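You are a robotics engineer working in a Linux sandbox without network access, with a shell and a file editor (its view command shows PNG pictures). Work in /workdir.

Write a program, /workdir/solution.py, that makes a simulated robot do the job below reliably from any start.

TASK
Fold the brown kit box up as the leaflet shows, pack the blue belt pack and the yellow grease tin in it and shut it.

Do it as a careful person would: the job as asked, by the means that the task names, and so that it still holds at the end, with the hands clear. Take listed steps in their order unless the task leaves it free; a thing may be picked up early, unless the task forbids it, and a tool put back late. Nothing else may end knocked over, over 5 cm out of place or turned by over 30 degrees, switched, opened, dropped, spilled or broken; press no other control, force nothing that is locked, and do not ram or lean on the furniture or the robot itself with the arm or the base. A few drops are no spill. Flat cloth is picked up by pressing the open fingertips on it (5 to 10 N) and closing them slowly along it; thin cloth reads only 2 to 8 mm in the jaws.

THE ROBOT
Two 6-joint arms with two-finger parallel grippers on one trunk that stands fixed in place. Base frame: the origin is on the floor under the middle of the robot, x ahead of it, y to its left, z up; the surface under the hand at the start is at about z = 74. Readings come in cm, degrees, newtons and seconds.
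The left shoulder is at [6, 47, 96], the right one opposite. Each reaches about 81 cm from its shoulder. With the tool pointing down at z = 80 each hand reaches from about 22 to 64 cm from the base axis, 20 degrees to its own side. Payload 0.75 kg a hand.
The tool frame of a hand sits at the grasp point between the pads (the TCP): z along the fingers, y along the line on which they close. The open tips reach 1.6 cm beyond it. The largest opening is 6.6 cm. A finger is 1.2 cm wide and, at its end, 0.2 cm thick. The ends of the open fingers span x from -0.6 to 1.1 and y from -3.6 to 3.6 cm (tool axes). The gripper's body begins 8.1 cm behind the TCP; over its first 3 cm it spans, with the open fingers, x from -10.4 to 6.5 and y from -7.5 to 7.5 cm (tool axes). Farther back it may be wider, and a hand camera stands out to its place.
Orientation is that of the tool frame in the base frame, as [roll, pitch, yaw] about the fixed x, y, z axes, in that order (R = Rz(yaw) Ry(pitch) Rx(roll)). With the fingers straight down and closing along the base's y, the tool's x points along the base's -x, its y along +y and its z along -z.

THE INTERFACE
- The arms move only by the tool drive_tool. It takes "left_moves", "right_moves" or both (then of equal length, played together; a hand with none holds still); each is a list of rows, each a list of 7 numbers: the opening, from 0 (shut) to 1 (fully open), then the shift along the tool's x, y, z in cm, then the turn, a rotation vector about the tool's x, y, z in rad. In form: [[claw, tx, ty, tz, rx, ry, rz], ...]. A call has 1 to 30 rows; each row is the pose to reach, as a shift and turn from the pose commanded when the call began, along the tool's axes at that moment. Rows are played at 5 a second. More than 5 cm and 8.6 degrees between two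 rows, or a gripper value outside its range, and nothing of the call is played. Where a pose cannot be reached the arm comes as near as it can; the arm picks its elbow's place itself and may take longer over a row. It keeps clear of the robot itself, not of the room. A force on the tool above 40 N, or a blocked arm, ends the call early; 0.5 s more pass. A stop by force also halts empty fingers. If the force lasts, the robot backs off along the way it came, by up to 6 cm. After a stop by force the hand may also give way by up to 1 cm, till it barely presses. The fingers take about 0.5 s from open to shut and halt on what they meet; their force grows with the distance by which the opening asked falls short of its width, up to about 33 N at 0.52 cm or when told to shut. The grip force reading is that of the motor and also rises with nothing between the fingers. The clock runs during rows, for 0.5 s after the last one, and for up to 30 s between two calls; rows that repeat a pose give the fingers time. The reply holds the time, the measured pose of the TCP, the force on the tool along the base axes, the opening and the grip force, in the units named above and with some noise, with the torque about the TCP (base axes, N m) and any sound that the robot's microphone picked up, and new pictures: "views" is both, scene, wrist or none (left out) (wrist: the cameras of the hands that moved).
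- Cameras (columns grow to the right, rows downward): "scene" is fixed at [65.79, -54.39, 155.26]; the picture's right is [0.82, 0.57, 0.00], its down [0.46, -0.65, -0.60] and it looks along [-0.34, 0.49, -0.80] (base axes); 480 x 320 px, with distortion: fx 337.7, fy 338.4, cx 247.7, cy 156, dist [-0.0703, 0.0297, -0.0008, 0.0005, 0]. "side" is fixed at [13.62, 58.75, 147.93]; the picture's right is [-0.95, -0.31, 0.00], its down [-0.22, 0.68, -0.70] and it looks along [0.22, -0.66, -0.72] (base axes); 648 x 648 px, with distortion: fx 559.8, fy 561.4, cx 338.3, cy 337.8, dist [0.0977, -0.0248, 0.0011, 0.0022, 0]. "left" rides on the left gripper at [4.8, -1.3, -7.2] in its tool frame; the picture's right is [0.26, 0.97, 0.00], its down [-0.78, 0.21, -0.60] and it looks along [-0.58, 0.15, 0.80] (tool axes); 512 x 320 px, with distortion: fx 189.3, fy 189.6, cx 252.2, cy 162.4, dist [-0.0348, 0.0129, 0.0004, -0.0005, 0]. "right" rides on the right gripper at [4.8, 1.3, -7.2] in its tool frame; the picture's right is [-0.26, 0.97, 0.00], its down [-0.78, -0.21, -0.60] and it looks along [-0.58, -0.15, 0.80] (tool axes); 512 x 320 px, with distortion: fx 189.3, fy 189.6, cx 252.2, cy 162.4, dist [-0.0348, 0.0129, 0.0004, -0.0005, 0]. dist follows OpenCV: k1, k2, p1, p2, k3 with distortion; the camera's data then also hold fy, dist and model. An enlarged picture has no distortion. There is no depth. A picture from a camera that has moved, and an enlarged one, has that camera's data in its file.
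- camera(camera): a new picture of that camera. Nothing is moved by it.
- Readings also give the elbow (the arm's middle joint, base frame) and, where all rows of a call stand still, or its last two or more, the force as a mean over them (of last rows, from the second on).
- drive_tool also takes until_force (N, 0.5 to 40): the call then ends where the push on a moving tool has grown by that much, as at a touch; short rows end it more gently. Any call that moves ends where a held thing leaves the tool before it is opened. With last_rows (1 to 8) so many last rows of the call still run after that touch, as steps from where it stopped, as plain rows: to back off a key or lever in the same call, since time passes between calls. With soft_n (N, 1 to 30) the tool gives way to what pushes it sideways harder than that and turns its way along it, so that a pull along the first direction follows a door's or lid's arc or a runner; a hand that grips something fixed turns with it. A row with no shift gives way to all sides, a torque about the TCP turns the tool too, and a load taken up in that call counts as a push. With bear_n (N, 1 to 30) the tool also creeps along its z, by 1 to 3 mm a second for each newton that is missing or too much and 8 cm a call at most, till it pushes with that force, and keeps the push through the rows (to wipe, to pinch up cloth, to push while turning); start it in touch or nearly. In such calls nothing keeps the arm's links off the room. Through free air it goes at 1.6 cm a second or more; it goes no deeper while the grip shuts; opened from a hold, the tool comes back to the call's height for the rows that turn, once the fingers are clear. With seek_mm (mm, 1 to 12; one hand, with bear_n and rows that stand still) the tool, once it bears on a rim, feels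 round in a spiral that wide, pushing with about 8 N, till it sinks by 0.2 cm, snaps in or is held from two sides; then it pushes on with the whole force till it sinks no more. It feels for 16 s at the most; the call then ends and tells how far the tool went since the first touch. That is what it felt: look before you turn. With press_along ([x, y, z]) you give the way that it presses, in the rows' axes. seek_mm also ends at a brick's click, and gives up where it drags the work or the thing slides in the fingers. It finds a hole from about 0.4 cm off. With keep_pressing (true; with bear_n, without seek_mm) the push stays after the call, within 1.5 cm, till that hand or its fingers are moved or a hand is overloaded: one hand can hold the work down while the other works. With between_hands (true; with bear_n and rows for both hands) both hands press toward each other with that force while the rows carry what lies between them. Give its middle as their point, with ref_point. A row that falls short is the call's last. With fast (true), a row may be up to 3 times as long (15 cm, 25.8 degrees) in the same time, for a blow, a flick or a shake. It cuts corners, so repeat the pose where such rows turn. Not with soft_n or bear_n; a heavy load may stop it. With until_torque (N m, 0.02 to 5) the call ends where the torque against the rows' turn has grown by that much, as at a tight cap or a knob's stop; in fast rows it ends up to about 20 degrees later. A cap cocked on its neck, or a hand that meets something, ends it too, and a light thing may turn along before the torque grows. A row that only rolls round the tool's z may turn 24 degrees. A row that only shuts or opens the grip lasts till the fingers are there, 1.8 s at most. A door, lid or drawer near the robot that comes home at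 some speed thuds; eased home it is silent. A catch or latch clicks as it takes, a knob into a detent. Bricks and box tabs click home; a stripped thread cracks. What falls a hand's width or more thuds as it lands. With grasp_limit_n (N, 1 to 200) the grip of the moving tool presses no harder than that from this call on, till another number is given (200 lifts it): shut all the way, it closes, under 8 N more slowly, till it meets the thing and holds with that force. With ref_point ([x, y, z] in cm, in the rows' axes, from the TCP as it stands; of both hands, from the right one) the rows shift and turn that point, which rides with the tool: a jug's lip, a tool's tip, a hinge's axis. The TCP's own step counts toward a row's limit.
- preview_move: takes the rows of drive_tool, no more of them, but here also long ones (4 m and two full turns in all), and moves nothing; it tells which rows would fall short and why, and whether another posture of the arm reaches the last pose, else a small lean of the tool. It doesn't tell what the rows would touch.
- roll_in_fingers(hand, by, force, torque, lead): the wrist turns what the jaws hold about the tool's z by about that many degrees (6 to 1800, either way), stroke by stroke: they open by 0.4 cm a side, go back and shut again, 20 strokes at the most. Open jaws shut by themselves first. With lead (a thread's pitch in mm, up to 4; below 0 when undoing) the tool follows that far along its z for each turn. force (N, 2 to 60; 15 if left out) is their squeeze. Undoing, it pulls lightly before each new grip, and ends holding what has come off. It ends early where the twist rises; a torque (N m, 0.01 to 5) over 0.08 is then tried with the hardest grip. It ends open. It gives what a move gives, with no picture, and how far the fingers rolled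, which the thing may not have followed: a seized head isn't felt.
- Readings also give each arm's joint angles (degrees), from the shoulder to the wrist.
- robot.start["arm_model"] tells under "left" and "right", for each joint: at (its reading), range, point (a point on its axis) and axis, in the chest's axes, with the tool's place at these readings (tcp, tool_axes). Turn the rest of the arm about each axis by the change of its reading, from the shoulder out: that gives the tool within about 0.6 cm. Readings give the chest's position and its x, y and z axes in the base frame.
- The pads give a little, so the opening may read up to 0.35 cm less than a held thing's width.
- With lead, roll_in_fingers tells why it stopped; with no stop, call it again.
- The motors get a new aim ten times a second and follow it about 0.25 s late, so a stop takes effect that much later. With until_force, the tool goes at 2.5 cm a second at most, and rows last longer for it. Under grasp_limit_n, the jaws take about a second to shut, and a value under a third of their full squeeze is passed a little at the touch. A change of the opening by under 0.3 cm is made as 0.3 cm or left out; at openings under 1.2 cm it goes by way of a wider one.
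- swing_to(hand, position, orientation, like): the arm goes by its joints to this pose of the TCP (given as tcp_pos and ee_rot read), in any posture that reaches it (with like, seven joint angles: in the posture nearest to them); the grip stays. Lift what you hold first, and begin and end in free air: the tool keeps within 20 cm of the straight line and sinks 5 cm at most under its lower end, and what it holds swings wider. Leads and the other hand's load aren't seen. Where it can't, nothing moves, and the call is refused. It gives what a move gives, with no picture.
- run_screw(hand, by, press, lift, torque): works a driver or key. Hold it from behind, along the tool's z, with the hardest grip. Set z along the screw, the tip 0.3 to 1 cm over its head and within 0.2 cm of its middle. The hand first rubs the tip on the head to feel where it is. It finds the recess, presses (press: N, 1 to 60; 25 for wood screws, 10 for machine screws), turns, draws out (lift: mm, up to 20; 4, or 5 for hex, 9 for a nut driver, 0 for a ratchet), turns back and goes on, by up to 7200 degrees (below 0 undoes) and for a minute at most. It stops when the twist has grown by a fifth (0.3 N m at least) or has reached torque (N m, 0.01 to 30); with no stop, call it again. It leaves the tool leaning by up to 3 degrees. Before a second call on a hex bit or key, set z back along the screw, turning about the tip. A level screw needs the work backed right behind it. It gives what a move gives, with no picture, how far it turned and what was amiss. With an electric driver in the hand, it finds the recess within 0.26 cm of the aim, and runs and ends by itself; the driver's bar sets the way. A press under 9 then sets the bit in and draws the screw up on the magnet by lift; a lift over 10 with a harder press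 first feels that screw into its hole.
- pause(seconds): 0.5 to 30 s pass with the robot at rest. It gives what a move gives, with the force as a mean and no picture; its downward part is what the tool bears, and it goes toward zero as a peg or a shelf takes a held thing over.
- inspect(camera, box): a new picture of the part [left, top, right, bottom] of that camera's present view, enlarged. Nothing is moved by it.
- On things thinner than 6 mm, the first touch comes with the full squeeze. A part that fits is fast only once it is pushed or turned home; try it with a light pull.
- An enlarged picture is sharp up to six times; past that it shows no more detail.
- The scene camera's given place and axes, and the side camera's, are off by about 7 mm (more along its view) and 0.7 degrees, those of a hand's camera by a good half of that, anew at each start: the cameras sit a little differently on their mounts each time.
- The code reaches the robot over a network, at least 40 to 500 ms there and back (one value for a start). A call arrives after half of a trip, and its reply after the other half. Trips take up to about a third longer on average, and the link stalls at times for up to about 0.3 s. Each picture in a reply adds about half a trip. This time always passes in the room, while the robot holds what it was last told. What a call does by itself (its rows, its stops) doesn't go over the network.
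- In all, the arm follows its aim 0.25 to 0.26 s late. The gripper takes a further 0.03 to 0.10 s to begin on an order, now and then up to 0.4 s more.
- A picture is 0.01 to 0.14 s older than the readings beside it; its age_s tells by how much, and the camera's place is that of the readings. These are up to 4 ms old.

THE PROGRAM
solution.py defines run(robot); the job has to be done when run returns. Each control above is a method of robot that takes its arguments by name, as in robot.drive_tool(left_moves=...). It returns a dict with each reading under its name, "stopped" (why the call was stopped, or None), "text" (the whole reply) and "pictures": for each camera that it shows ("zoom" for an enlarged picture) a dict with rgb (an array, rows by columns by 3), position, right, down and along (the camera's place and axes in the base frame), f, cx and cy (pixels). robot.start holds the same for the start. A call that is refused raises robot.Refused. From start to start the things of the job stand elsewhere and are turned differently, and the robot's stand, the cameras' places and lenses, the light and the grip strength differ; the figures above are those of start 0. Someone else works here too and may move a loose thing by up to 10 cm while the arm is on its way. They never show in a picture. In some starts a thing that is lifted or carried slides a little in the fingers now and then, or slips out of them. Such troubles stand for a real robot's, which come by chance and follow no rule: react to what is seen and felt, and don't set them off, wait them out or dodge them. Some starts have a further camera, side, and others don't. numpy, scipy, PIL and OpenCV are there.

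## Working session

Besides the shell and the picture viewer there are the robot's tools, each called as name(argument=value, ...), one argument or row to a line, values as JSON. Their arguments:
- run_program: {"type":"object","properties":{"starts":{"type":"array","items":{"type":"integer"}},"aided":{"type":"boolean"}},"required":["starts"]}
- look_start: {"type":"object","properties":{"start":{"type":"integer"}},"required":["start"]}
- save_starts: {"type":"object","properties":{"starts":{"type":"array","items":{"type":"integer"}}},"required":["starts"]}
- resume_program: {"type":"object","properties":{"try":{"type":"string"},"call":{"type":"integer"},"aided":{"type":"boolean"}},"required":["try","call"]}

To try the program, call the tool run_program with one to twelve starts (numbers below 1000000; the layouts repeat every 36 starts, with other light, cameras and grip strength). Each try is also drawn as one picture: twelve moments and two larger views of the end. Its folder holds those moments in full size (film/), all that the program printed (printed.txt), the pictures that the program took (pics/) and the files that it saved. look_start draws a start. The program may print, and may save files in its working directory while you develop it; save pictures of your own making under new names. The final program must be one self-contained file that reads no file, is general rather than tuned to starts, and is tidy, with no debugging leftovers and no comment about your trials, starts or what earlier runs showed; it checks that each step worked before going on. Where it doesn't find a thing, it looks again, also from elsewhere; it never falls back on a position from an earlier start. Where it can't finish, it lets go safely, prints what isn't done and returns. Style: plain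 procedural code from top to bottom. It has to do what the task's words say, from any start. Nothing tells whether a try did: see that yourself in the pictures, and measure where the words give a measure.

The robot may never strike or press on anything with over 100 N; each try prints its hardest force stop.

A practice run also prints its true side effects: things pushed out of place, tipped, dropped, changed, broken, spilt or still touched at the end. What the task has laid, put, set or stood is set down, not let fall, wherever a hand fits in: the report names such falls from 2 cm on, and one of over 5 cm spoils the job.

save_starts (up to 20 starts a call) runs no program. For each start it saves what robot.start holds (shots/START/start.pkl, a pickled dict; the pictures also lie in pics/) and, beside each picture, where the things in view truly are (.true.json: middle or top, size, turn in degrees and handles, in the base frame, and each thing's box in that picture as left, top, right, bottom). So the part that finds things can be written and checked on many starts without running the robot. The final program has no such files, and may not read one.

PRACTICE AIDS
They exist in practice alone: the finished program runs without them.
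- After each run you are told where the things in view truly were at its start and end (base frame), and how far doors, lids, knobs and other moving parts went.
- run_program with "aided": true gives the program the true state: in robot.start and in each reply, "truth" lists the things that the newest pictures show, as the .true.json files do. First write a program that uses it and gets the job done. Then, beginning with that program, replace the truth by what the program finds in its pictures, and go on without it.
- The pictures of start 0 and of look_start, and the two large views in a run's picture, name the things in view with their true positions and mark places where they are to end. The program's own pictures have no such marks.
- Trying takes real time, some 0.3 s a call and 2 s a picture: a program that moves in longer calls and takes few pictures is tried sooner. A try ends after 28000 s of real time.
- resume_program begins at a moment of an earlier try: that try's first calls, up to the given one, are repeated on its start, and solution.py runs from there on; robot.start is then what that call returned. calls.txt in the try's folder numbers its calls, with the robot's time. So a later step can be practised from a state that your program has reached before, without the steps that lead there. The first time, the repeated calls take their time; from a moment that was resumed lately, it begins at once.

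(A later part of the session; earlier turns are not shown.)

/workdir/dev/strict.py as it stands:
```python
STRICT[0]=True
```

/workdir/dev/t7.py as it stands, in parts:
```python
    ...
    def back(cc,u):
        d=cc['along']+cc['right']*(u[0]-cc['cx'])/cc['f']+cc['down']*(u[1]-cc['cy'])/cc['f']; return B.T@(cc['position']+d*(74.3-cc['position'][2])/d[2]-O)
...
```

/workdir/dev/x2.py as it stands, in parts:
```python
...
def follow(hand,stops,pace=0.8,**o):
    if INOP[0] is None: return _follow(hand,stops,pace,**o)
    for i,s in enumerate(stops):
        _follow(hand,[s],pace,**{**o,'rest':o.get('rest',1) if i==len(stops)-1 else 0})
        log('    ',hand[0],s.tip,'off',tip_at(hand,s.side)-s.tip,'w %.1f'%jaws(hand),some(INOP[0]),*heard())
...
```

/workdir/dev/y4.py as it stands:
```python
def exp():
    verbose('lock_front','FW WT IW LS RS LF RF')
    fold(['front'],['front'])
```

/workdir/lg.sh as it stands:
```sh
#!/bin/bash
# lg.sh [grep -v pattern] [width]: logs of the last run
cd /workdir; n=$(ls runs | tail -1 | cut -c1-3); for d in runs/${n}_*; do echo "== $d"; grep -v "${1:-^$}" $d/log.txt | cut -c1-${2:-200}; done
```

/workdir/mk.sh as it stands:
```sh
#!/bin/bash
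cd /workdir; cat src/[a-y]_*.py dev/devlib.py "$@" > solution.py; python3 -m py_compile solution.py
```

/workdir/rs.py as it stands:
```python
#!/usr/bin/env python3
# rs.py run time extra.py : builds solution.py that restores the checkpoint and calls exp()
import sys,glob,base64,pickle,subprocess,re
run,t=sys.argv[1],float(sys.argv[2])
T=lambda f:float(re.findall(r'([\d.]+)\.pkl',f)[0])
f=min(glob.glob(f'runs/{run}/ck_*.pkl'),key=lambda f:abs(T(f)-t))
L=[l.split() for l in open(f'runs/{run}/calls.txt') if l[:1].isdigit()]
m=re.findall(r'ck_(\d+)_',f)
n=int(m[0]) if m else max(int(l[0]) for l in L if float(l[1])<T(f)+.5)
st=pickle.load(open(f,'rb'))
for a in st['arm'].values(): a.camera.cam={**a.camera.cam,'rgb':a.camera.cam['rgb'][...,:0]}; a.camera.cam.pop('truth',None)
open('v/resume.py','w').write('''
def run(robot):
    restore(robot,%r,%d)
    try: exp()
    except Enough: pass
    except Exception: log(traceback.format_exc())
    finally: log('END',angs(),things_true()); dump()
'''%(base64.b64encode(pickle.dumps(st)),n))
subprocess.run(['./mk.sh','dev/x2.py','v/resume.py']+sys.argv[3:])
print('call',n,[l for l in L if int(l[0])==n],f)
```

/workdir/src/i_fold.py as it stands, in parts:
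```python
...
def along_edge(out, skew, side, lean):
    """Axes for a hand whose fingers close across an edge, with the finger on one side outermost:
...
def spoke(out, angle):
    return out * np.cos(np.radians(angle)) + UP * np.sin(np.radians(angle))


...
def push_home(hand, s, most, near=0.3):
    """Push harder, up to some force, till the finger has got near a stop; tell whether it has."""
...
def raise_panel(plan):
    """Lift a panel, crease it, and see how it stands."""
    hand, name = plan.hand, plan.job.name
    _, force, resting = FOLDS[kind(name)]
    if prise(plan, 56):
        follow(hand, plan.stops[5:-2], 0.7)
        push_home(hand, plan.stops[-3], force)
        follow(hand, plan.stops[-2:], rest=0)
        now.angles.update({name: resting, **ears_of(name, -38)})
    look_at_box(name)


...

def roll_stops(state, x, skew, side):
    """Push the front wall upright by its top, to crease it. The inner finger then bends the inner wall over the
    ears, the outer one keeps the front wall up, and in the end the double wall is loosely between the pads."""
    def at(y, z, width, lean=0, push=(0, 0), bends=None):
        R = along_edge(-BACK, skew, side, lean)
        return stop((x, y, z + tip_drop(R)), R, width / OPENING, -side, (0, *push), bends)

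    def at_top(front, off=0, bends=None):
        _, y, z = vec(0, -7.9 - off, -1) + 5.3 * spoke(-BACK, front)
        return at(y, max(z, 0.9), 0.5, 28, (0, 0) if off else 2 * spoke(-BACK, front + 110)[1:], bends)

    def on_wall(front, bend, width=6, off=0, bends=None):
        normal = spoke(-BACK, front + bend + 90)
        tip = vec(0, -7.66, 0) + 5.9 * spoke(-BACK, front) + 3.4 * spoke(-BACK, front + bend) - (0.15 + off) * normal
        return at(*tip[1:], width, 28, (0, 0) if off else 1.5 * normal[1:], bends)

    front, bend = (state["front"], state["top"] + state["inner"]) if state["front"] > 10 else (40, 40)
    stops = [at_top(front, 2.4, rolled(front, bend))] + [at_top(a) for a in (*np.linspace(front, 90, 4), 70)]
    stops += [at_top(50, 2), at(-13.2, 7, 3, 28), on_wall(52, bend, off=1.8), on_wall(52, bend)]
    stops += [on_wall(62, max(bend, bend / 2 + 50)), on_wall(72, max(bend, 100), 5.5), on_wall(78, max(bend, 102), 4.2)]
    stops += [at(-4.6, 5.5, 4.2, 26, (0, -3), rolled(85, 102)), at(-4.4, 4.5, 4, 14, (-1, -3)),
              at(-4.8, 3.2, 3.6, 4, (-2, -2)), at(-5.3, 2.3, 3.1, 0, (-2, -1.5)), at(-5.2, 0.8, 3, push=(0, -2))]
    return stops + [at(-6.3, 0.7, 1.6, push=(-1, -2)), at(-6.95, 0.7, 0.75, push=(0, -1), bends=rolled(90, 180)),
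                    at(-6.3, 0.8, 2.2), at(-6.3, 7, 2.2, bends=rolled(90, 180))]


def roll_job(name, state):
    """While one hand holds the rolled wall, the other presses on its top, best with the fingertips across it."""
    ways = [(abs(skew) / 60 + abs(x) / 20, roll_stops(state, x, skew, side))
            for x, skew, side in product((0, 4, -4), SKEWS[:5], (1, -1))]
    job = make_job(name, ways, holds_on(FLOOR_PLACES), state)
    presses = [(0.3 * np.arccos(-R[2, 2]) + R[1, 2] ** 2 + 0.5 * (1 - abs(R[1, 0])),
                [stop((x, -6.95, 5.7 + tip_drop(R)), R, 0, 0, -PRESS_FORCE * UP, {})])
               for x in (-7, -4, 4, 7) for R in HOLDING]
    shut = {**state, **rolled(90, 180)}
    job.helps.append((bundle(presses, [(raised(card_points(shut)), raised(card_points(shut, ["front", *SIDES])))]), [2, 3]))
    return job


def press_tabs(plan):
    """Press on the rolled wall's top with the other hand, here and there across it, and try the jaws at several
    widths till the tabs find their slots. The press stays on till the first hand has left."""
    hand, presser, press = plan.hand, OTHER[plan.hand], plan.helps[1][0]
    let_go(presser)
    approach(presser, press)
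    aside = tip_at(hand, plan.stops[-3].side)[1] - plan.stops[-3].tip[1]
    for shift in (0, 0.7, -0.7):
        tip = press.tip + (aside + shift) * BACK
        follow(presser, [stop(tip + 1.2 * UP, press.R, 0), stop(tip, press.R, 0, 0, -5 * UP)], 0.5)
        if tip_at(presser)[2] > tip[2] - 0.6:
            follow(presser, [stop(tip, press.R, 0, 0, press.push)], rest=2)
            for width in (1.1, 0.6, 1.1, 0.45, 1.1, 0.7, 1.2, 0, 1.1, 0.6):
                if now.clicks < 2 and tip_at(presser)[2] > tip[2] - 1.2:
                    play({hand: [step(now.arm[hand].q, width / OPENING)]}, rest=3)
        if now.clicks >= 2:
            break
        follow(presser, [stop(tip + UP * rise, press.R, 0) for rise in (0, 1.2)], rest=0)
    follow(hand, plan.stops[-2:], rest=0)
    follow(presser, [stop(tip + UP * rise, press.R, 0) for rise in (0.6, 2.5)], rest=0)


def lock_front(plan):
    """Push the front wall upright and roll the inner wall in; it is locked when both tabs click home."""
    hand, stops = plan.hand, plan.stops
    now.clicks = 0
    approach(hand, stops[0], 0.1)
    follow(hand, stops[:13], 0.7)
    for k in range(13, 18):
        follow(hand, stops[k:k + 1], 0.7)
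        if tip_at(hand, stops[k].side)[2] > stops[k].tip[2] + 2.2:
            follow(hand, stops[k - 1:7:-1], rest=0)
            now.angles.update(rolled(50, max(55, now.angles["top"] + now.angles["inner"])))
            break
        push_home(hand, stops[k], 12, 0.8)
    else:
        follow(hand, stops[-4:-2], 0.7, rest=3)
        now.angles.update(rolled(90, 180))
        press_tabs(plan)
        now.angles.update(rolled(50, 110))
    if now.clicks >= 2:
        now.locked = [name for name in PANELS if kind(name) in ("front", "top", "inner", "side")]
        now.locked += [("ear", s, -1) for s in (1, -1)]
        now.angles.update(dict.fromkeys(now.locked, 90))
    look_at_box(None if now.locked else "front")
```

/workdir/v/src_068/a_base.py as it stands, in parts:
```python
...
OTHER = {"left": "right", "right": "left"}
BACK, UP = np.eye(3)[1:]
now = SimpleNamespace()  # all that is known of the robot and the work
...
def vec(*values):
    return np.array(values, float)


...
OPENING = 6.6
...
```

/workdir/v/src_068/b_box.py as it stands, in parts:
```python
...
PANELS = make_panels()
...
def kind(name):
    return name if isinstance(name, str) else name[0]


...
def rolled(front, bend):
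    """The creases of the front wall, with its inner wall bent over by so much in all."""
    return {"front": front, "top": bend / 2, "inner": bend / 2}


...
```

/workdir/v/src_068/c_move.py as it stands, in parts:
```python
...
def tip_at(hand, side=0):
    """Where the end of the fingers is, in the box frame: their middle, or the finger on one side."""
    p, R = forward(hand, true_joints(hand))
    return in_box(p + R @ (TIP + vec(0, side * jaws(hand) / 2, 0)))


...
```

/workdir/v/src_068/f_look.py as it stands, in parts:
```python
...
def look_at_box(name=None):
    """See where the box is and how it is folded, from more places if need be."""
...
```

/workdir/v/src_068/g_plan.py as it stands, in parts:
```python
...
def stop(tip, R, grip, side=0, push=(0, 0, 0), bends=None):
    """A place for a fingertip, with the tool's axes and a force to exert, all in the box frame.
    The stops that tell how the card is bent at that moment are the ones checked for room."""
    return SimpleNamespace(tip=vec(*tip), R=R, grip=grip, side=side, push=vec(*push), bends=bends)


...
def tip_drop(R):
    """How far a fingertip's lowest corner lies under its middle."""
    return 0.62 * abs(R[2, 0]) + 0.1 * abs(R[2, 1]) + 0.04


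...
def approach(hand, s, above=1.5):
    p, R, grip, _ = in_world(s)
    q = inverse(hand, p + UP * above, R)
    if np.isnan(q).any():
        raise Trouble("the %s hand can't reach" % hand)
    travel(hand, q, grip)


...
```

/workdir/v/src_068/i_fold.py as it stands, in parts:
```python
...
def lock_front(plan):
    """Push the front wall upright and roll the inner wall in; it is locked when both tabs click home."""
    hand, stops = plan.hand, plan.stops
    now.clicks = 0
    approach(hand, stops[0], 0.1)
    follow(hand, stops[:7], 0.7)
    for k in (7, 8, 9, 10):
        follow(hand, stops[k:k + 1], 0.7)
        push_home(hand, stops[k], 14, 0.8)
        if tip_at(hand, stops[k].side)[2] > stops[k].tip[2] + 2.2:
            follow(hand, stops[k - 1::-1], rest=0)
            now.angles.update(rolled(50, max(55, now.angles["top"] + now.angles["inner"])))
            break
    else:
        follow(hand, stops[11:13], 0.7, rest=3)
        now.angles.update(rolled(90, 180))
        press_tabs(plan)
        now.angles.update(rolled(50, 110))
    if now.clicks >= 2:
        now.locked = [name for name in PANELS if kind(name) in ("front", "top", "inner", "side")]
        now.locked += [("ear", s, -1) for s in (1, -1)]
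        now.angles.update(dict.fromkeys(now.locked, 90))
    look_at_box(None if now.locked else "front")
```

```bash
cd /workdir; ./lg.sh '^$' 150
```

```text
== runs/075_start25
  528 PLAN front r 2.2 (0,-15) (-0.4,0.4) 1 hold (0,5.5) (0.1,-0.7)
  533      r [  0.   -14.97   1.81] off [0.04 0.04 0.12] w 0.6 LS=86 RS=85 LF=91 RF=91 FW=31 WT=5 IW=57
  534      r [  0.   -12.57   1.81] off [ 0.06 -0.61  0.15] w 0.5 LS=86 RS=85 LF=91 RF=91 FW=30 WT=5 IW=59
  535      r [  0.   -11.39   3.3 ] off [0.04 0.2  0.7 ] w 0.6 LS=86 RS=85 LF=91 RF=91 FW=57 WT=5 IW=57
  536      r [ 0.   -9.77  4.27] off [0.1  0.09 0.2 ] w 0.6 LS=86 RS=85 LF=91 RF=91 FW=74 WT=5 IW=57
  538      r [ 0.   -7.9   4.61] off [ 0.11 -0.13 -0.01] w 0.6 LS=86 RS=85 LF=91 RF=91 FW=90 WT=5 IW=57
  539      r [ 0.   -9.71  4.29] off [0.03 0.08 0.07] w 0.6 LS=86 RS=85 LF=91 RF=91 FW=74 WT=5 IW=57
  541      r [  0.   -13.31   3.37] off [-0.07  0.1  -0.  ] w 0.6 LS=86 RS=85 LF=91 RF=91 FW=44 WT=5 IW=57
  542      r [  0.   -13.2    7.31] off [-0.06  0.03  0.01] w 3.0 LS=86 RS=85 LF=91 RF=91 FW=44 WT=5 IW=57
  543      r [  0.   -11.57   8.87] off [0.06 0.09 0.14] w 6.0 LS=86 RS=85 LF=91 RF=91 FW=44 WT=5 IW=57
  544      r [ 0.   -9.95  8.09] off [0.12 0.09 0.06] w 6.0 LS=86 RS=85 LF=91 RF=91 FW=48 WT=6 IW=70
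  546      r [ 0.   -7.77  7.65] off [0.09 0.02 0.03] w 6.0 LS=86 RS=85 LF=91 RF=91 FW=59 WT=7 IW=81
  548      r [ 0.   -6.14  6.54] off [0.1  0.01 0.03] w 5.4 LS=86 RS=85 LF=91 RF=91 FW=69 WT=10 IW=95
  549      r [ 0.   -5.49  6.23] off [ 0.09 -0.03 -0.04] w 4.2 LS=86 RS=85 LF=91 RF=91 FW=75 WT=11 IW=96
  550      r [ 0.   -4.6   5.81] off [ 0.08 -0.05 -0.14] w 4.2 LS=86 RS=85 LF=91 RF=91 FW=84 WT=11 IW=98
  552      r [ 0.   -4.4   4.81] off [0.1  0.02 0.02] w 4.2 LS=86 RS=85 LF=91 RF=91 FW=88 WT=12 IW=107
  553      r [ 0.  -4.8  3.5] off [0.09 0.09 0.15] w 3.6 LS=87 RS=87 LF=89 RF=89 FW=88 WT=13 IW=122
  554      r [ 0.   -5.3   2.59] off [0.08 0.23 0.39] w 3.1 LS=87 RS=87 LF=90 RF=90 FW=90 WT=13 IW=132
  556      r [ 0.   -5.2   1.09] off [-0.02  0.43  0.54] w 3.1 LS=88 RS=88 LF=90 RF=90 FW=90 WT=16 IW=132
  558      r [ 0.   -6.3   0.99] off [-0.09  0.18  0.05] w 1.8 LS=88 RS=88 LF=90 RF=90 FW=90 WT=40 IW=127
  559      r [ 0.   -6.95  0.99] off [-0.08 -0.03 -0.01] w 0.9 LS=88 RS=88 LF=90 RF=90 FW=91 WT=57 IW=122
  569      l [-7.   -6.97  7.01] off [ 0.04 -0.18 -0.09] w 0.0 LS=88 RS=88 LF=90 RF=90 FW=90 WT=60 IW=120
  570      l [-7.   -6.97  5.81] off [-0.04 -0.1   0.2 ] w 0.0 LS=88 RS=88 LF=90 RF=90 FW=90 WT=60 IW=119
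  573      l [-7.   -6.97  5.81] off [-0.02 -0.07  0.17] w 0.0 LS=88 RS=88 LF=90 RF=90 FW=90 WT=62 IW=117
  579      r [ 0.   -6.3   1.09] off [0.07 0.01 0.  ] w 2.2 LS=89 RS=89 LF=90 RF=90 FW=90 WT=86 IW=95
  581      r [ 0.   -6.3   7.29] off [0.07 0.03 0.05] w 2.2 LS=89 RS=89 LF=90 RF=90 FW=90 WT=89 IW=92
  583      l [-7.   -6.97  6.41] off [ 0.02 -0.04  0.03] w 0.0 LS=89 RS=89 LF=90 RF=90 FW=90 WT=88 IW=91
  584      l [-7.   -6.97  8.31] off [ 0.13 -0.01 -0.04] w 0.0 LS=89 RS=89 LF=90 RF=90 FW=90 WT=88 IW=91
  589 DONE front LS=89/90 RS=89/90 LF=90/90 RF=90/90 LB=90/90 RB=90/91 FW=90/90 WT=88/90 IW=91/90 (34,3,-22) e(0.4,0.5,0.4)
  589 END LS=89 RS=89 LF=90 RF=90 LB=90 RB=90 FW=90 WT=88 IW=91 [([40.2, -23.3, 75.0], -13.0, 0), ([42.7, -32.7, 75.0], 32.0, 0)]
```

```bash
cd /workdir; python3 - <<'P'
import re
s=open('src/i_fold.py').read()
a=s.index('def roll_stops'); b=s.index('def roll_job')
s=s[:a]+'''def roll_stops(state, x, skew, side):
    """The inner finger pushes the front wall up by its inner wall and bends that over the ears, while the outer
    one keeps the front wall from springing back. In the end the double wall is loosely between the pads."""
    def at(y, z, width, lean=0, push=(0, 0), bends=None):
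        R = along_edge(-BACK, skew, side, lean)
        return stop((x, y, z + tip_drop(R)), R, width / OPENING, -side, (0, *push), bends)

    def on_wall(front, bend, width=6, off=0, bends=None):
        normal = spoke(-BACK, front + bend + 90)
        tip = vec(0, -7.66, 0) + 5.9 * spoke(-BACK, front) + 3.2 * spoke(-BACK, front + bend) - (0.15 + off) * normal
        return at(*tip[1:], width, 26, (0, 0) if off else 1.5 * normal[1:], bends)

    front, bend = (state["front"], state["top"] + state["inner"]) if state["front"] > 10 else (40, 40)
    over = max(bend + 10, 102)
    stops = [on_wall(front, bend, off=1.8, bends=rolled(front, bend))]
    stops += [on_wall(*angles) for angles in np.linspace((front, bend), (68, over), 4)] + [on_wall(77, over, 4.4)]
    stops += [at(-4.7, 5.5, 4.5, 26, (0, -3), rolled(85, 102)), at(-4.4, 4.5, 4.5, 14, (-1, -3)),
              at(-4.8, 3.2, 3.9, 4, (-2, -2)), at(-5.3, 2.3, 3.3, 0, (-2, -1.5)), at(-5.2, 0.8, 3.2, push=(0, -2))]
    return stops + [at(-6.3, 0.7, 1.6, push=(-1, -2)), at(-6.95, 0.7, 0.75, push=(0, -1), bends=rolled(90, 180)),
                    at(-6.3, 0.8, 2.2), at(-6.3, 7, 2.2, bends=rolled(90, 180))]


'''+s[b:]
s=s.replace('''    follow(hand, stops[:13], 0.7)
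    for k in range(13, 18):''','''    follow(hand, stops[:6], 0.7)
    for k in range(6, 11):''').replace('''follow(hand, stops[k - 1:7:-1], rest=0)''','''follow(hand, stops[k - 1::-1], rest=0)''')
open('src/i_fold.py','w').write(s)
P
./rs.py 068_start25 528 dev/y4.py dev/strict.py
```

```text
call 211 [['211', '528.3', 's', 'camera']] runs/068_start25/ck_211_528.pkl
```

resume_program(
  try="068_start25",
  call=211,
  aided=true,
)

```text
start 25: the program ran to its end; ended at 576 s after 39 calls; force stops 0; side effects: none; picture: runs/076_start25/film.png
truly, at the start (base frame, cm): brown kit box middle [39.1, 0.1, 74.1], turned 5.0 degrees; blue belt pack middle [40.2, -23.3, 75.0], turned -13.0 degrees; brown kit box inside top [39.1, 0.2, 74.3], turned 5.0 degrees; yellow grease tin middle [42.7, -32.7, 75.0], turned 32.0 degrees; brown kit box back wall middle [38.2, 10.3, 74.1], turned to -0.0 degrees (shut 90.0, open 0.0); brown kit box left side middle [27.4, -1.0, 74.1], turned to 0.0 degrees (shut 90.0, open 0.0); brown kit box left back ear middle [26.4, 9.2, 74.1], turned to 0.0 degrees (shut 90.0, open 0.0); brown kit box front wall middle [40.1, -10.2, 74.1], turned to -0.0 degrees (shut 90.0, open 0.0); brown kit box lid middle [37.3, 20.1, 74.1], turned to 0.0 degrees (shut 90.0, open 0.0); brown kit box right side middle [50.9, 1.2, 74.1], turned to 0.0 degrees (shut 90.0, open 0.0); brown kit box right back ear middle [49.9, 11.4, 74.1], turned to 0.0 degrees (shut 90.0, open 0.0); brown kit box left front ear middle [28.3, -11.2, 74.1], turned to -0.0 degrees (shut 90.0, open 0.0); brown kit box left lid wing middle [26.5, 19.4, 74.1], turned to 0.0 degrees (shut 90.0, open 0.0); brown kit box wall top middle [40.4,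 -13.2, 74.1], turned to -0.0 degrees (shut 90.0, open 0.0); brown kit box inner wall middle [40.6, -16.1, 74.1], turned to -0.0 degrees (shut 90.0, open 0.0); brown kit box right lid wing middle [47.9, 21.4, 74.1], turned to 0.0 degrees (shut 90.0, open 0.0)
truly, at the end (base frame, cm): brown kit box middle [31.9, 0.7, 74.1], turned -24.0 degrees; blue belt pack middle [40.2, -23.3, 75.0], turned -13.0 degrees; brown kit box inside top [32.0, 0.8, 74.3], turned -24.0 degrees; yellow grease tin middle [42.7, -32.7, 75.0], turned 32.0 degrees; brown kit box back wall middle [36.1, 10.1, 74.1], turned to 0.0 degrees (shut 90.0, open 0.0); brown kit box right back ear middle [40.6, 4.8, 76.8], turned to 90.2 degrees (shut 90.0, open 0.0); brown kit box left back ear middle [29.2, 9.9, 76.8], turned to 89.8 degrees (shut 90.0, open 0.0); brown kit box lid middle [40.2, 19.0, 74.1], turned to -0.0 degrees (shut 90.0, open 0.0); brown kit box right side middle [40.2, -3.0, 76.8], turned to 90.7 degrees (shut 90.0, open 0.0); brown kit box left side middle [23.5, 4.4, 76.8], turned to 89.4 degrees (shut 90.0, open 0.0); brown kit box left lid wing middle [30.5, 23.7, 74.2], turned to 0.4 degrees (shut 90.0, open 0.0); brown kit box right lid wing middle [50.1, 15.0, 74.2], turned to 0.2 degrees (shut 90.0, open 0.0); brown kit box left front ear middle [23.2, -3.5, 76.8], turned to 89.1 degrees (shut 90.0, open 0.0); brown kit box inner wall middle [27.3, -9.6, 80.7], turned to 61.6 degrees (shut 90.0, open 0.0); brown kit box wall top middle [27.1, -10.1, 78.0], turned to 2.5 degrees (shut 90.0, open 0.0); brown kit box right front ear middle [34.6, -8.5, 76.8], turned to 89.9 degrees (shut 90.0, open 0.0)
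truly, parts that move: brown kit box back wall turns from 90 (shut) to 0 (open) degrees: -0 at the start, -0.1 to 3.7 on the way, 0 at the end; brown kit box left side turns from 90 (shut) to 0 (open) degrees: 0 at the start, 0 to 89.5 on the way, 89.4 at the end; brown kit box left back ear turns from 90 (shut) to 0 (open) degrees: 0 at the start, 0 to 90.1 on the way, 89.8 at the end; brown kit box front wall turns from 90 (shut) to 0 (open) degrees: -0 at the start, -0 to 90.7 on the way, 26.7 at the end; brown kit box lid turns from 90 (shut) to 0 (open) degrees: 0 at the start, -0.2 to 0.3 on the way, -0 at the end; brown kit box right side turns from 90 (shut) to 0 (open) degrees: 0 at the start, 0 to 92 on the way, 90.7 at the end; brown kit box right back ear turns from 90 (shut) to 0 (open) degrees: 0 at the start, 0 to 90.5 on the way, 90.2 at the end; brown kit box left front ear turns from 90 (shut) to 0 (open) degrees: -0 at the start, -0 to 94.8 on the way, 89.1 at the end
```

```bash
cd /workdir; ./lg.sh '^$' 150
```

```text
== runs/076_start25
  528 PLAN front r 2.2 (0,-14.7) (-0.4,0.4) 1 hold (0,5.5) (0.1,-0.7)
  533      r [  0.   -14.71   6.36] off [-0.12 -0.21 -0.14] w 6.0 LS=86 RS=85 LF=91 RF=91 FW=31 WT=5 IW=57
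  534      r [  0.   -12.91   6.3 ] off [0.07 0.07 0.04] w 6.0 LS=86 RS=85 LF=91 RF=91 FW=31 WT=5 IW=62
  535      r [  0.   -10.72   7.11] off [ 0.09  0.01 -0.1 ] w 6.0 LS=86 RS=85 LF=91 RF=91 FW=44 WT=6 IW=74
  537      r [ 0.   -8.57  7.13] off [ 0.03 -0.11 -0.14] w 6.0 LS=86 RS=85 LF=91 RF=91 FW=57 WT=8 IW=84
  538      r [ 0.   -6.74  6.48] off [ 0.08 -0.06 -0.02] w 6.0 LS=86 RS=85 LF=91 RF=91 FW=70 WT=10 IW=95
  539      r [ 0.   -5.79  6.27] off [ 0.11 -0.07 -0.04] w 4.4 LS=86 RS=85 LF=91 RF=91 FW=66 WT=11 IW=101
  540      r [ 0.   -4.7   5.81] off [ 0.12 -0.16 -0.1 ] w 4.5 LS=86 RS=87 LF=93 RF=101 FW=75 WT=11 IW=102
  542      r [ 0.   -4.4   4.81] off [ 0.1  -0.02  0.15] w 4.4 LS=88 RS=92 LF=92 RF=103 FW=80 WT=12 IW=107
  543      r [ 0.  -4.8  3.5] off [0.14 0.61 1.27] w 4.2 LS=88 RS=92 LF=92 RF=104 FW=83 WT=7 IW=112
  548      r [ 0.   -5.3   2.59] off [0.13 1.28 1.84] w 4.0 LS=88 RS=92 LF=92 RF=103 FW=87 IW=120
  553      r [ 0.   -5.2   1.09] off [0.16 0.85 2.56] w 3.5 LS=88 RS=92 LF=95 RF=99 FW=91 WT=8 IW=122
  558      r [ 0.   -5.3   2.59] off [-0.01  0.    0.13] w 3.2 LS=89 RS=91 LF=90 RF=90 FW=90 WT=12 IW=135
  559      r [ 0.  -4.8  3.5] off [-0.13 -0.43 -0.69] w 4.0 LS=90 RS=91 LF=89 RF=90 FW=86 WT=9 IW=124
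  560      r [ 0.   -4.4   4.81] off [-0.14 -0.35 -0.58] w 4.5 LS=90 RS=91 LF=89 RF=90 FW=67 WT=4 IW=76
  562      r [ 0.   -4.7   5.81] off [-0.16 -0.49 -0.74] w 4.5 LS=90 RS=91 LF=89 RF=90 FW=57 WT=3 IW=76
  564      r [ 0.   -5.79  6.27] off [-0.12 -0.06 -0.11] w 4.5 LS=90 RS=91 LF=89 RF=90 FW=51 WT=2 IW=77
  565      r [ 0.   -6.74  6.48] off [-0.07 -0.11 -0.09] w 6.0 LS=90 RS=91 LF=89 RF=90 FW=51 WT=2 IW=76
  566      r [ 0.   -8.57  7.13] off [-0.06  0.08  0.04] w 6.0 LS=90 RS=91 LF=89 RF=90 FW=45 WT=2 IW=71
  567      r [  0.   -10.72   7.11] off [-0.12  0.2   0.19] w 6.0 LS=90 RS=91 LF=89 RF=90 FW=38 WT=2 IW=66
  568      r [  0.   -12.91   6.3 ] off [-0.01  0.26  0.34] w 6.0 LS=90 RS=91 LF=89 RF=90 FW=28 WT=2 IW=63
  570      r [  0.   -14.71   6.36] off [-0.11  0.1   0.27] w 6.0 LS=89 RS=91 LF=89 RF=90 FW=27 WT=2 IW=59
  574 FAILED front LS=89/86 RS=91/94 LF=89/90 RF=90/90 LB=90/90 RB=90/91 FW=27/35 WT=2/35 IW=62/36 (32,1,-24) e(0.5,0.6,0.2)
  574 END LS=89 RS=91 LF=89 RF=90 LB=90 RB=90 FW=27 WT=2 IW=62 [([40.2, -23.3, 75.0], -13.0, 0), ([42.7, -32.7, 75.0], 32.0, 0)]
```

```bash
cd /workdir; python3 - <<'P'
import re
s=open('src/i_fold.py').read()
a=s.index('def roll_stops'); b=s.index('def roll_job')
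s=s[:a]+'''def roll_stops(state, x, skew, side):
    """The inner finger bends the inner wall over, the outer one pushes the front wall upright, and only then is
    the inner wall rolled down behind the ears. In the end the double wall is loosely between the pads."""
    def at(y, z, width, lean=0, push=(0, 0), bends=None):
        R = along_edge(-BACK, skew, side, lean)
        return stop((x, y, z + tip_drop(R)), R, width / OPENING, -side, (0, *push), bends)

    def on_wall(front, bend, width=6, off=0, bends=None):
        normal = spoke(-BACK, front + bend + 90)
        tip = vec(0, -7.66, 0) + 5.9 * spoke(-BACK, front) + 3 * spoke(-BACK, front + bend) - (0.15 + off) * normal
        return at(*tip[1:], width, 30, (0, 0) if off else 1.5 * normal[1:], bends)

    front, bend = (state["front"], state["top"] + state["inner"]) if state["front"] > 10 else (40, 40)
    stops = [on_wall(front, bend, off=1.8, bends=rolled(front, bend))]
    stops += [on_wall(*angles) for angles in np.linspace((front, bend), (62, 102), 4)[:3]] + [on_wall(62, 102, 4.2)]
    stops += [at(-6, 6.5, 4.2, 30, (1.5, -1.5)), at(-4.45, 6.5, 4.2, 30, (5, -1.5), rolled(90, 80))]
    stops += [at(-4.5, 6.3, 4.2, 28, (1, -1.5)), at(-4.35, 5.2, 4, 18, (0.5, -2)), at(-4.5, 4.2, 3.7, 8, (0, -2.5)),
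              at(-4.9, 3.1, 3.3, 2, (-1, -2)), at(-5.4, 2.2, 2.9, 0, (-1.5, -1.5)), at(-5.3, 0.8, 3, push=(0, -2))]
    return stops + [at(-6.3, 0.7, 1.6, push=(-1, -2)), at(-6.95, 0.7, 0.75, push=(0, -1), bends=rolled(90, 180)),
                    at(-6.3, 0.8, 2.2), at(-6.3, 7, 2.2, bends=rolled(90, 180))]


'''+s[b:]
a=s.index('def lock_front')
s=s[:a]+'''def lock_front(plan):
    """Push the front wall up till it is felt to meet the sides, and roll the inner wall in.
    It is locked when both tabs click home."""
    hand, side = plan.hand, plan.stops[0].side
    now.clicks = 0
    approach(hand, plan.stops[0], 0.1)
    follow(hand, plan.stops[:7], 0.7, rest=2)
    aside = np.clip(tip_at(hand, -side)[1] + 7.8, -0.7, 0.7) * BACK
    stops = [stop(s.tip + aside, s.R, s.grip, side, s.push) for s in plan.stops[7:]]
    follow(hand, stops[:2], 0.7)
    for s in stops[2:6]:
        follow(hand, [s], 0.7)
        if tip_at(hand, side)[2] > s.tip[2] + 2:
            follow(hand, [stop((s.tip[0], y, z), s.R, 0.8, side) for y, z in ((-4.5, 6), (-6, 12))], rest=0)
            now.angles.update(rolled(45, 70))
            break
        push_home(hand, s, 10, 0.8)
    else:
        follow(hand, stops[6:8], 0.7, rest=3)
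        now.angles.update(rolled(90, 180))
        press_tabs(hand, stops[7:], plan.helps[1][0])
        now.angles.update(rolled(50, 110))
    if now.clicks >= 2:
        now.locked = [name for name in PANELS if kind(name) in ("front", "top", "inner", "side")]
        now.locked += [("ear", s, -1) for s in (1, -1)]
        now.angles.update(dict.fromkeys(now.locked, 90))
    look_at_box(None if now.locked else "front")
'''
s=s.replace('def press_tabs(plan):','def press_tabs(hand, stops, press):').replace('''    hand, presser, press = plan.hand, OTHER[plan.hand], plan.helps[1][0]
''','''    presser = OTHER[hand]
''').replace('tip_at(hand, plan.stops[-3].side)[1] - plan.stops[-3].tip[1]','tip_at(hand, stops[0].side)[1] - press.tip[1]').replace('follow(hand, plan.stops[-2:], rest=0)\n    follow(presser','follow(hand, stops[1:], rest=0)\n    follow(presser')
open('src/i_fold.py','w').write(s)
P
grep -n "stops\[1:\], rest=0\|plan.stops\[-2:\]" src/i_fold.py; ./rs.py 068_start25 528 dev/y4.py dev/strict.py
```

```text
121:        follow(hand, plan.stops[-2:], rest=0)
265:    follow(hand, stops[1:], rest=0)
call 211 [['211', '528.3', 's', 'camera']] runs/068_start25/ck_211_528.pkl
```

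resume_program(
  try="068_start25",
  call=211,
  aided=true,
)

```text
start 25: the program ran to its end; ended at 580 s after 36 calls; force stops 0; side effects: none; picture: runs/077_start25/film.png
truly, at the start (base frame, cm): brown kit box middle [39.1, 0.1, 74.1], turned 5.0 degrees; blue belt pack middle [40.2, -23.3, 75.0], turned -13.0 degrees; brown kit box inside top [39.1, 0.2, 74.3], turned 5.0 degrees; yellow grease tin middle [42.7, -32.7, 75.0], turned 32.0 degrees; brown kit box back wall middle [38.2, 10.3, 74.1], turned to -0.0 degrees (shut 90.0, open 0.0); brown kit box left side middle [27.4, -1.0, 74.1], turned to 0.0 degrees (shut 90.0, open 0.0); brown kit box left back ear middle [26.4, 9.2, 74.1], turned to 0.0 degrees (shut 90.0, open 0.0); brown kit box front wall middle [40.1, -10.2, 74.1], turned to -0.0 degrees (shut 90.0, open 0.0); brown kit box lid middle [37.3, 20.1, 74.1], turned to 0.0 degrees (shut 90.0, open 0.0); brown kit box right side middle [50.9, 1.2, 74.1], turned to 0.0 degrees (shut 90.0, open 0.0); brown kit box right back ear middle [49.9, 11.4, 74.1], turned to 0.0 degrees (shut 90.0, open 0.0); brown kit box left front ear middle [28.3, -11.2, 74.1], turned to -0.0 degrees (shut 90.0, open 0.0); brown kit box left lid wing middle [26.5, 19.4, 74.1], turned to 0.0 degrees (shut 90.0, open 0.0); brown kit box wall top middle [40.4, -13.2, 74.1], turned to -0.0 degrees (shut 90.0, open 0.0); brown kit box inner wall middle [40.6, -16.1, 74.1], turned to -0.0 degrees (shut 90.0, open 0.0); brown kit box right lid wing middle [47.9, 21.4, 74.1], turned to 0.0 degrees (shut 90.0, open 0.0)
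truly, at the end (base frame, cm): brown kit box middle [32.9, 2.7, 74.1], turned -21.0 degrees; blue belt pack middle [40.2, -23.3, 75.0], turned -13.0 degrees; brown kit box inside top [33.0, 2.8, 74.3], turned -21.0 degrees; yellow grease tin middle [42.7, -32.7, 75.0], turned 32.0 degrees; brown kit box wall top middle [30.2, -4.2, 79.5], turned to 84.9 degrees (shut 90.0, open 0.0); brown kit box inner wall middle [30.4, -3.8, 76.9], turned to 94.3 degrees (shut 90.0, open 0.0); brown kit box front wall middle [30.1, -4.5, 76.8], turned to 89.5 degrees (shut 90.0, open 0.0); brown kit box right front ear middle [36.1, -6.4, 76.8], turned to 89.6 degrees (shut 90.0, open 0.0); brown kit box left front ear middle [24.4, -1.9, 76.8], turned to 89.6 degrees (shut 90.0, open 0.0); brown kit box right side middle [41.5, -0.7, 76.8], turned to 89.1 degrees (shut 90.0, open 0.0); brown kit box left side middle [24.4, 6.0, 76.8], turned to 89.1 degrees (shut 90.0, open 0.0); brown kit box right back ear middle [41.4, 7.2, 76.8], turned to 90.4 degrees (shut 90.0, open 0.0); brown kit box left lid wing middle [30.4, 25.6, 74.2], turned to 0.5 degrees (shut 90.0, open 0.0); brown kit box left back ear middle [29.8, 11.8, 76.8], turned to 90.0 degrees (shut 90.0, open 0.0); brown kit box back wall middle [36.7, 12.3, 74.2], turned to 0.0 degrees (shut 90.0, open 0.0); brown kit box lid middle [40.3, 21.4, 74.2], turned to -0.1 degrees (shut 90.0, open 0.0)
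truly, parts that move: brown kit box back wall turns from 90 (shut) to 0 (open) degrees: -0 at the start, -1.1 to 0.2 on the way, 0 at the end; brown kit box left side turns from 90 (shut) to 0 (open) degrees: 0 at the start, 0 to 89.1 on the way, 89.1 at the end; brown kit box left back ear turns from 90 (shut) to 0 (open) degrees: 0 at the start, 0 to 90.1 on the way, 90 at the end; brown kit box front wall turns from 90 (shut) to 0 (open) degrees: -0 at the start, -0 to 90.5 on the way, 89.5 at the end; brown kit box lid turns from 90 (shut) to 0 (open) degrees: 0 at the start, -0.2 to 0.1 on the way, -0.1 at the end; brown kit box right side turns from 90 (shut) to 0 (open) degrees: 0 at the start, 0 to 89.1 on the way, 89.1 at the end; brown kit box right back ear turns from 90 (shut) to 0 (open) degrees: 0 at the start, 0 to 90.5 on the way, 90.4 at the end; brown kit box left front ear turns from 90 (shut) to 0 (open) degrees: -0 at the start, -0 to 91.1 on the way, 89.6 at the end
```

```bash
cd /workdir; ./lg.sh '^$' 150
```

```text
== runs/077_start25
  528 PLAN front r 2.2 (0,-14.7) (-0.4,0.5) 1 hold (0,5.5) (0.1,-0.7)
  533      r [  0.   -14.71   6.16] off [-0.16 -0.29 -0.25] w 6.0 LS=86 RS=85 LF=91 RF=91 FW=31 WT=5 IW=57
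  534      r [  0.   -12.91   6.1 ] off [0.06 0.05 0.  ] w 6.0 LS=86 RS=85 LF=91 RF=91 FW=31 WT=5 IW=62
  535      r [  0.   -11.04   6.82] off [ 0.06  0.02 -0.05] w 6.0 LS=86 RS=85 LF=91 RF=91 FW=43 WT=6 IW=72
  536      r [ 0.   -9.2   6.92] off [ 0.02 -0.07 -0.09] w 6.0 LS=86 RS=85 LF=91 RF=91 FW=55 WT=8 IW=83
  538      r [ 0.   -7.59  6.49] off [ 0.01 -0.15 -0.03] w 4.2 LS=86 RS=85 LF=91 RF=91 FW=66 WT=10 IW=94
  539      r [ 0.   -6.    6.81] off [ 0.07 -0.08 -0.05] w 4.2 LS=86 RS=85 LF=91 RF=91 FW=68 WT=10 IW=93
  540      r [ 0.   -4.45  6.81] off [0.05 0.23 0.21] w 4.2 LS=86 RS=85 LF=91 RF=91 FW=90 WT=7 IW=74
  541      r [ 0.   -4.57  6.61] off [0.06 0.16 0.08] w 4.2 LS=86 RS=85 LF=91 RF=91 FW=88 WT=8 IW=81
  542      r [ 0.   -4.42  5.51] off [0.09 0.25 0.09] w 4.2 LS=86 RS=85 LF=91 RF=91 FW=90 WT=10 IW=94
  544      r [ 0.   -4.57  4.5 ] off [0.1  0.23 0.18] w 3.9 LS=86 RS=85 LF=91 RF=91 FW=90 WT=12 IW=108
  546      r [ 0.   -4.97  3.4 ] off [0.13 0.26 0.27] w 3.2 LS=86 RS=86 LF=90 RF=90 FW=89 WT=13 IW=122
  549      r [ 0.   -5.47  2.49] off [0.11 0.36 0.52] w 2.8 LS=86 RS=86 LF=90 RF=90 FW=90 WT=16 IW=129
  551      r [ 0.   -5.37  1.09] off [0.08 0.46 1.03] w 2.9 LS=87 RS=87 LF=90 RF=90 FW=90 WT=22 IW=127
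  553      r [ 0.   -6.37  0.99] off [-0.07 -0.23 -0.09] w 1.7 LS=87 RS=87 LF=90 RF=90 FW=90 WT=44 IW=125
  554      r [ 0.   -7.02  0.99] off [-0.08 -0.03 -0.11] w 0.9 LS=88 RS=88 LF=90 RF=90 FW=90 WT=57 IW=122
  564      l [-7.   -7.12  7.01] off [ 0.1  -0.04  0.06] w 0.0 LS=88 RS=88 LF=90 RF=90 FW=90 WT=60 IW=120
  566      l [-7.   -7.12  5.81] off [-0.06 -0.11  0.2 ] w 0.0 LS=88 RS=88 LF=90 RF=90 FW=90 WT=60 IW=119
  569      l [-7.   -7.12  5.81] off [-0.01  0.06 -0.05] w 0.0 LS=89 RS=89 LF=90 RF=90 FW=90 WT=81 IW=100 heard: click, click
  570      r [ 0.   -6.37  1.09] off [ 0.02 -0.15 -0.01] w 2.2 LS=89 RS=89 LF=90 RF=90 FW=90 WT=83 IW=98
  572      r [ 0.   -6.37  7.29] off [0.07 0.03 0.03] w 2.2 LS=89 RS=89 LF=90 RF=90 FW=90 WT=86 IW=94
  574      l [-7.   -7.12  6.41] off [ 0.02 -0.04  0.01] w 0.0 LS=89 RS=89 LF=90 RF=90 FW=90 WT=85 IW=94
  575      l [-7.   -7.12  8.31] off [ 0.05 -0.08  0.04] w 0.0 LS=89 RS=89 LF=90 RF=90 FW=90 WT=85 IW=94
  580 DONE front LS=89/90 RS=89/90 LF=90/90 RF=90/90 LB=90/90 RB=90/91 FW=90/90 WT=85/90 IW=94/90 (33,3,-21) e(0.5,0.5,0.0)
  580 END LS=89 RS=89 LF=90 RF=90 LB=90 RB=90 FW=90 WT=85 IW=94 [([40.2, -23.3, 75.0], -13.0, 0), ([42.7, -32.7, 75.0], 32.0, 0)]
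```

```bash
cd /workdir; cp -r src v/src_077; ./mk.sh dev/x2.py
```

```text
(no output)
```

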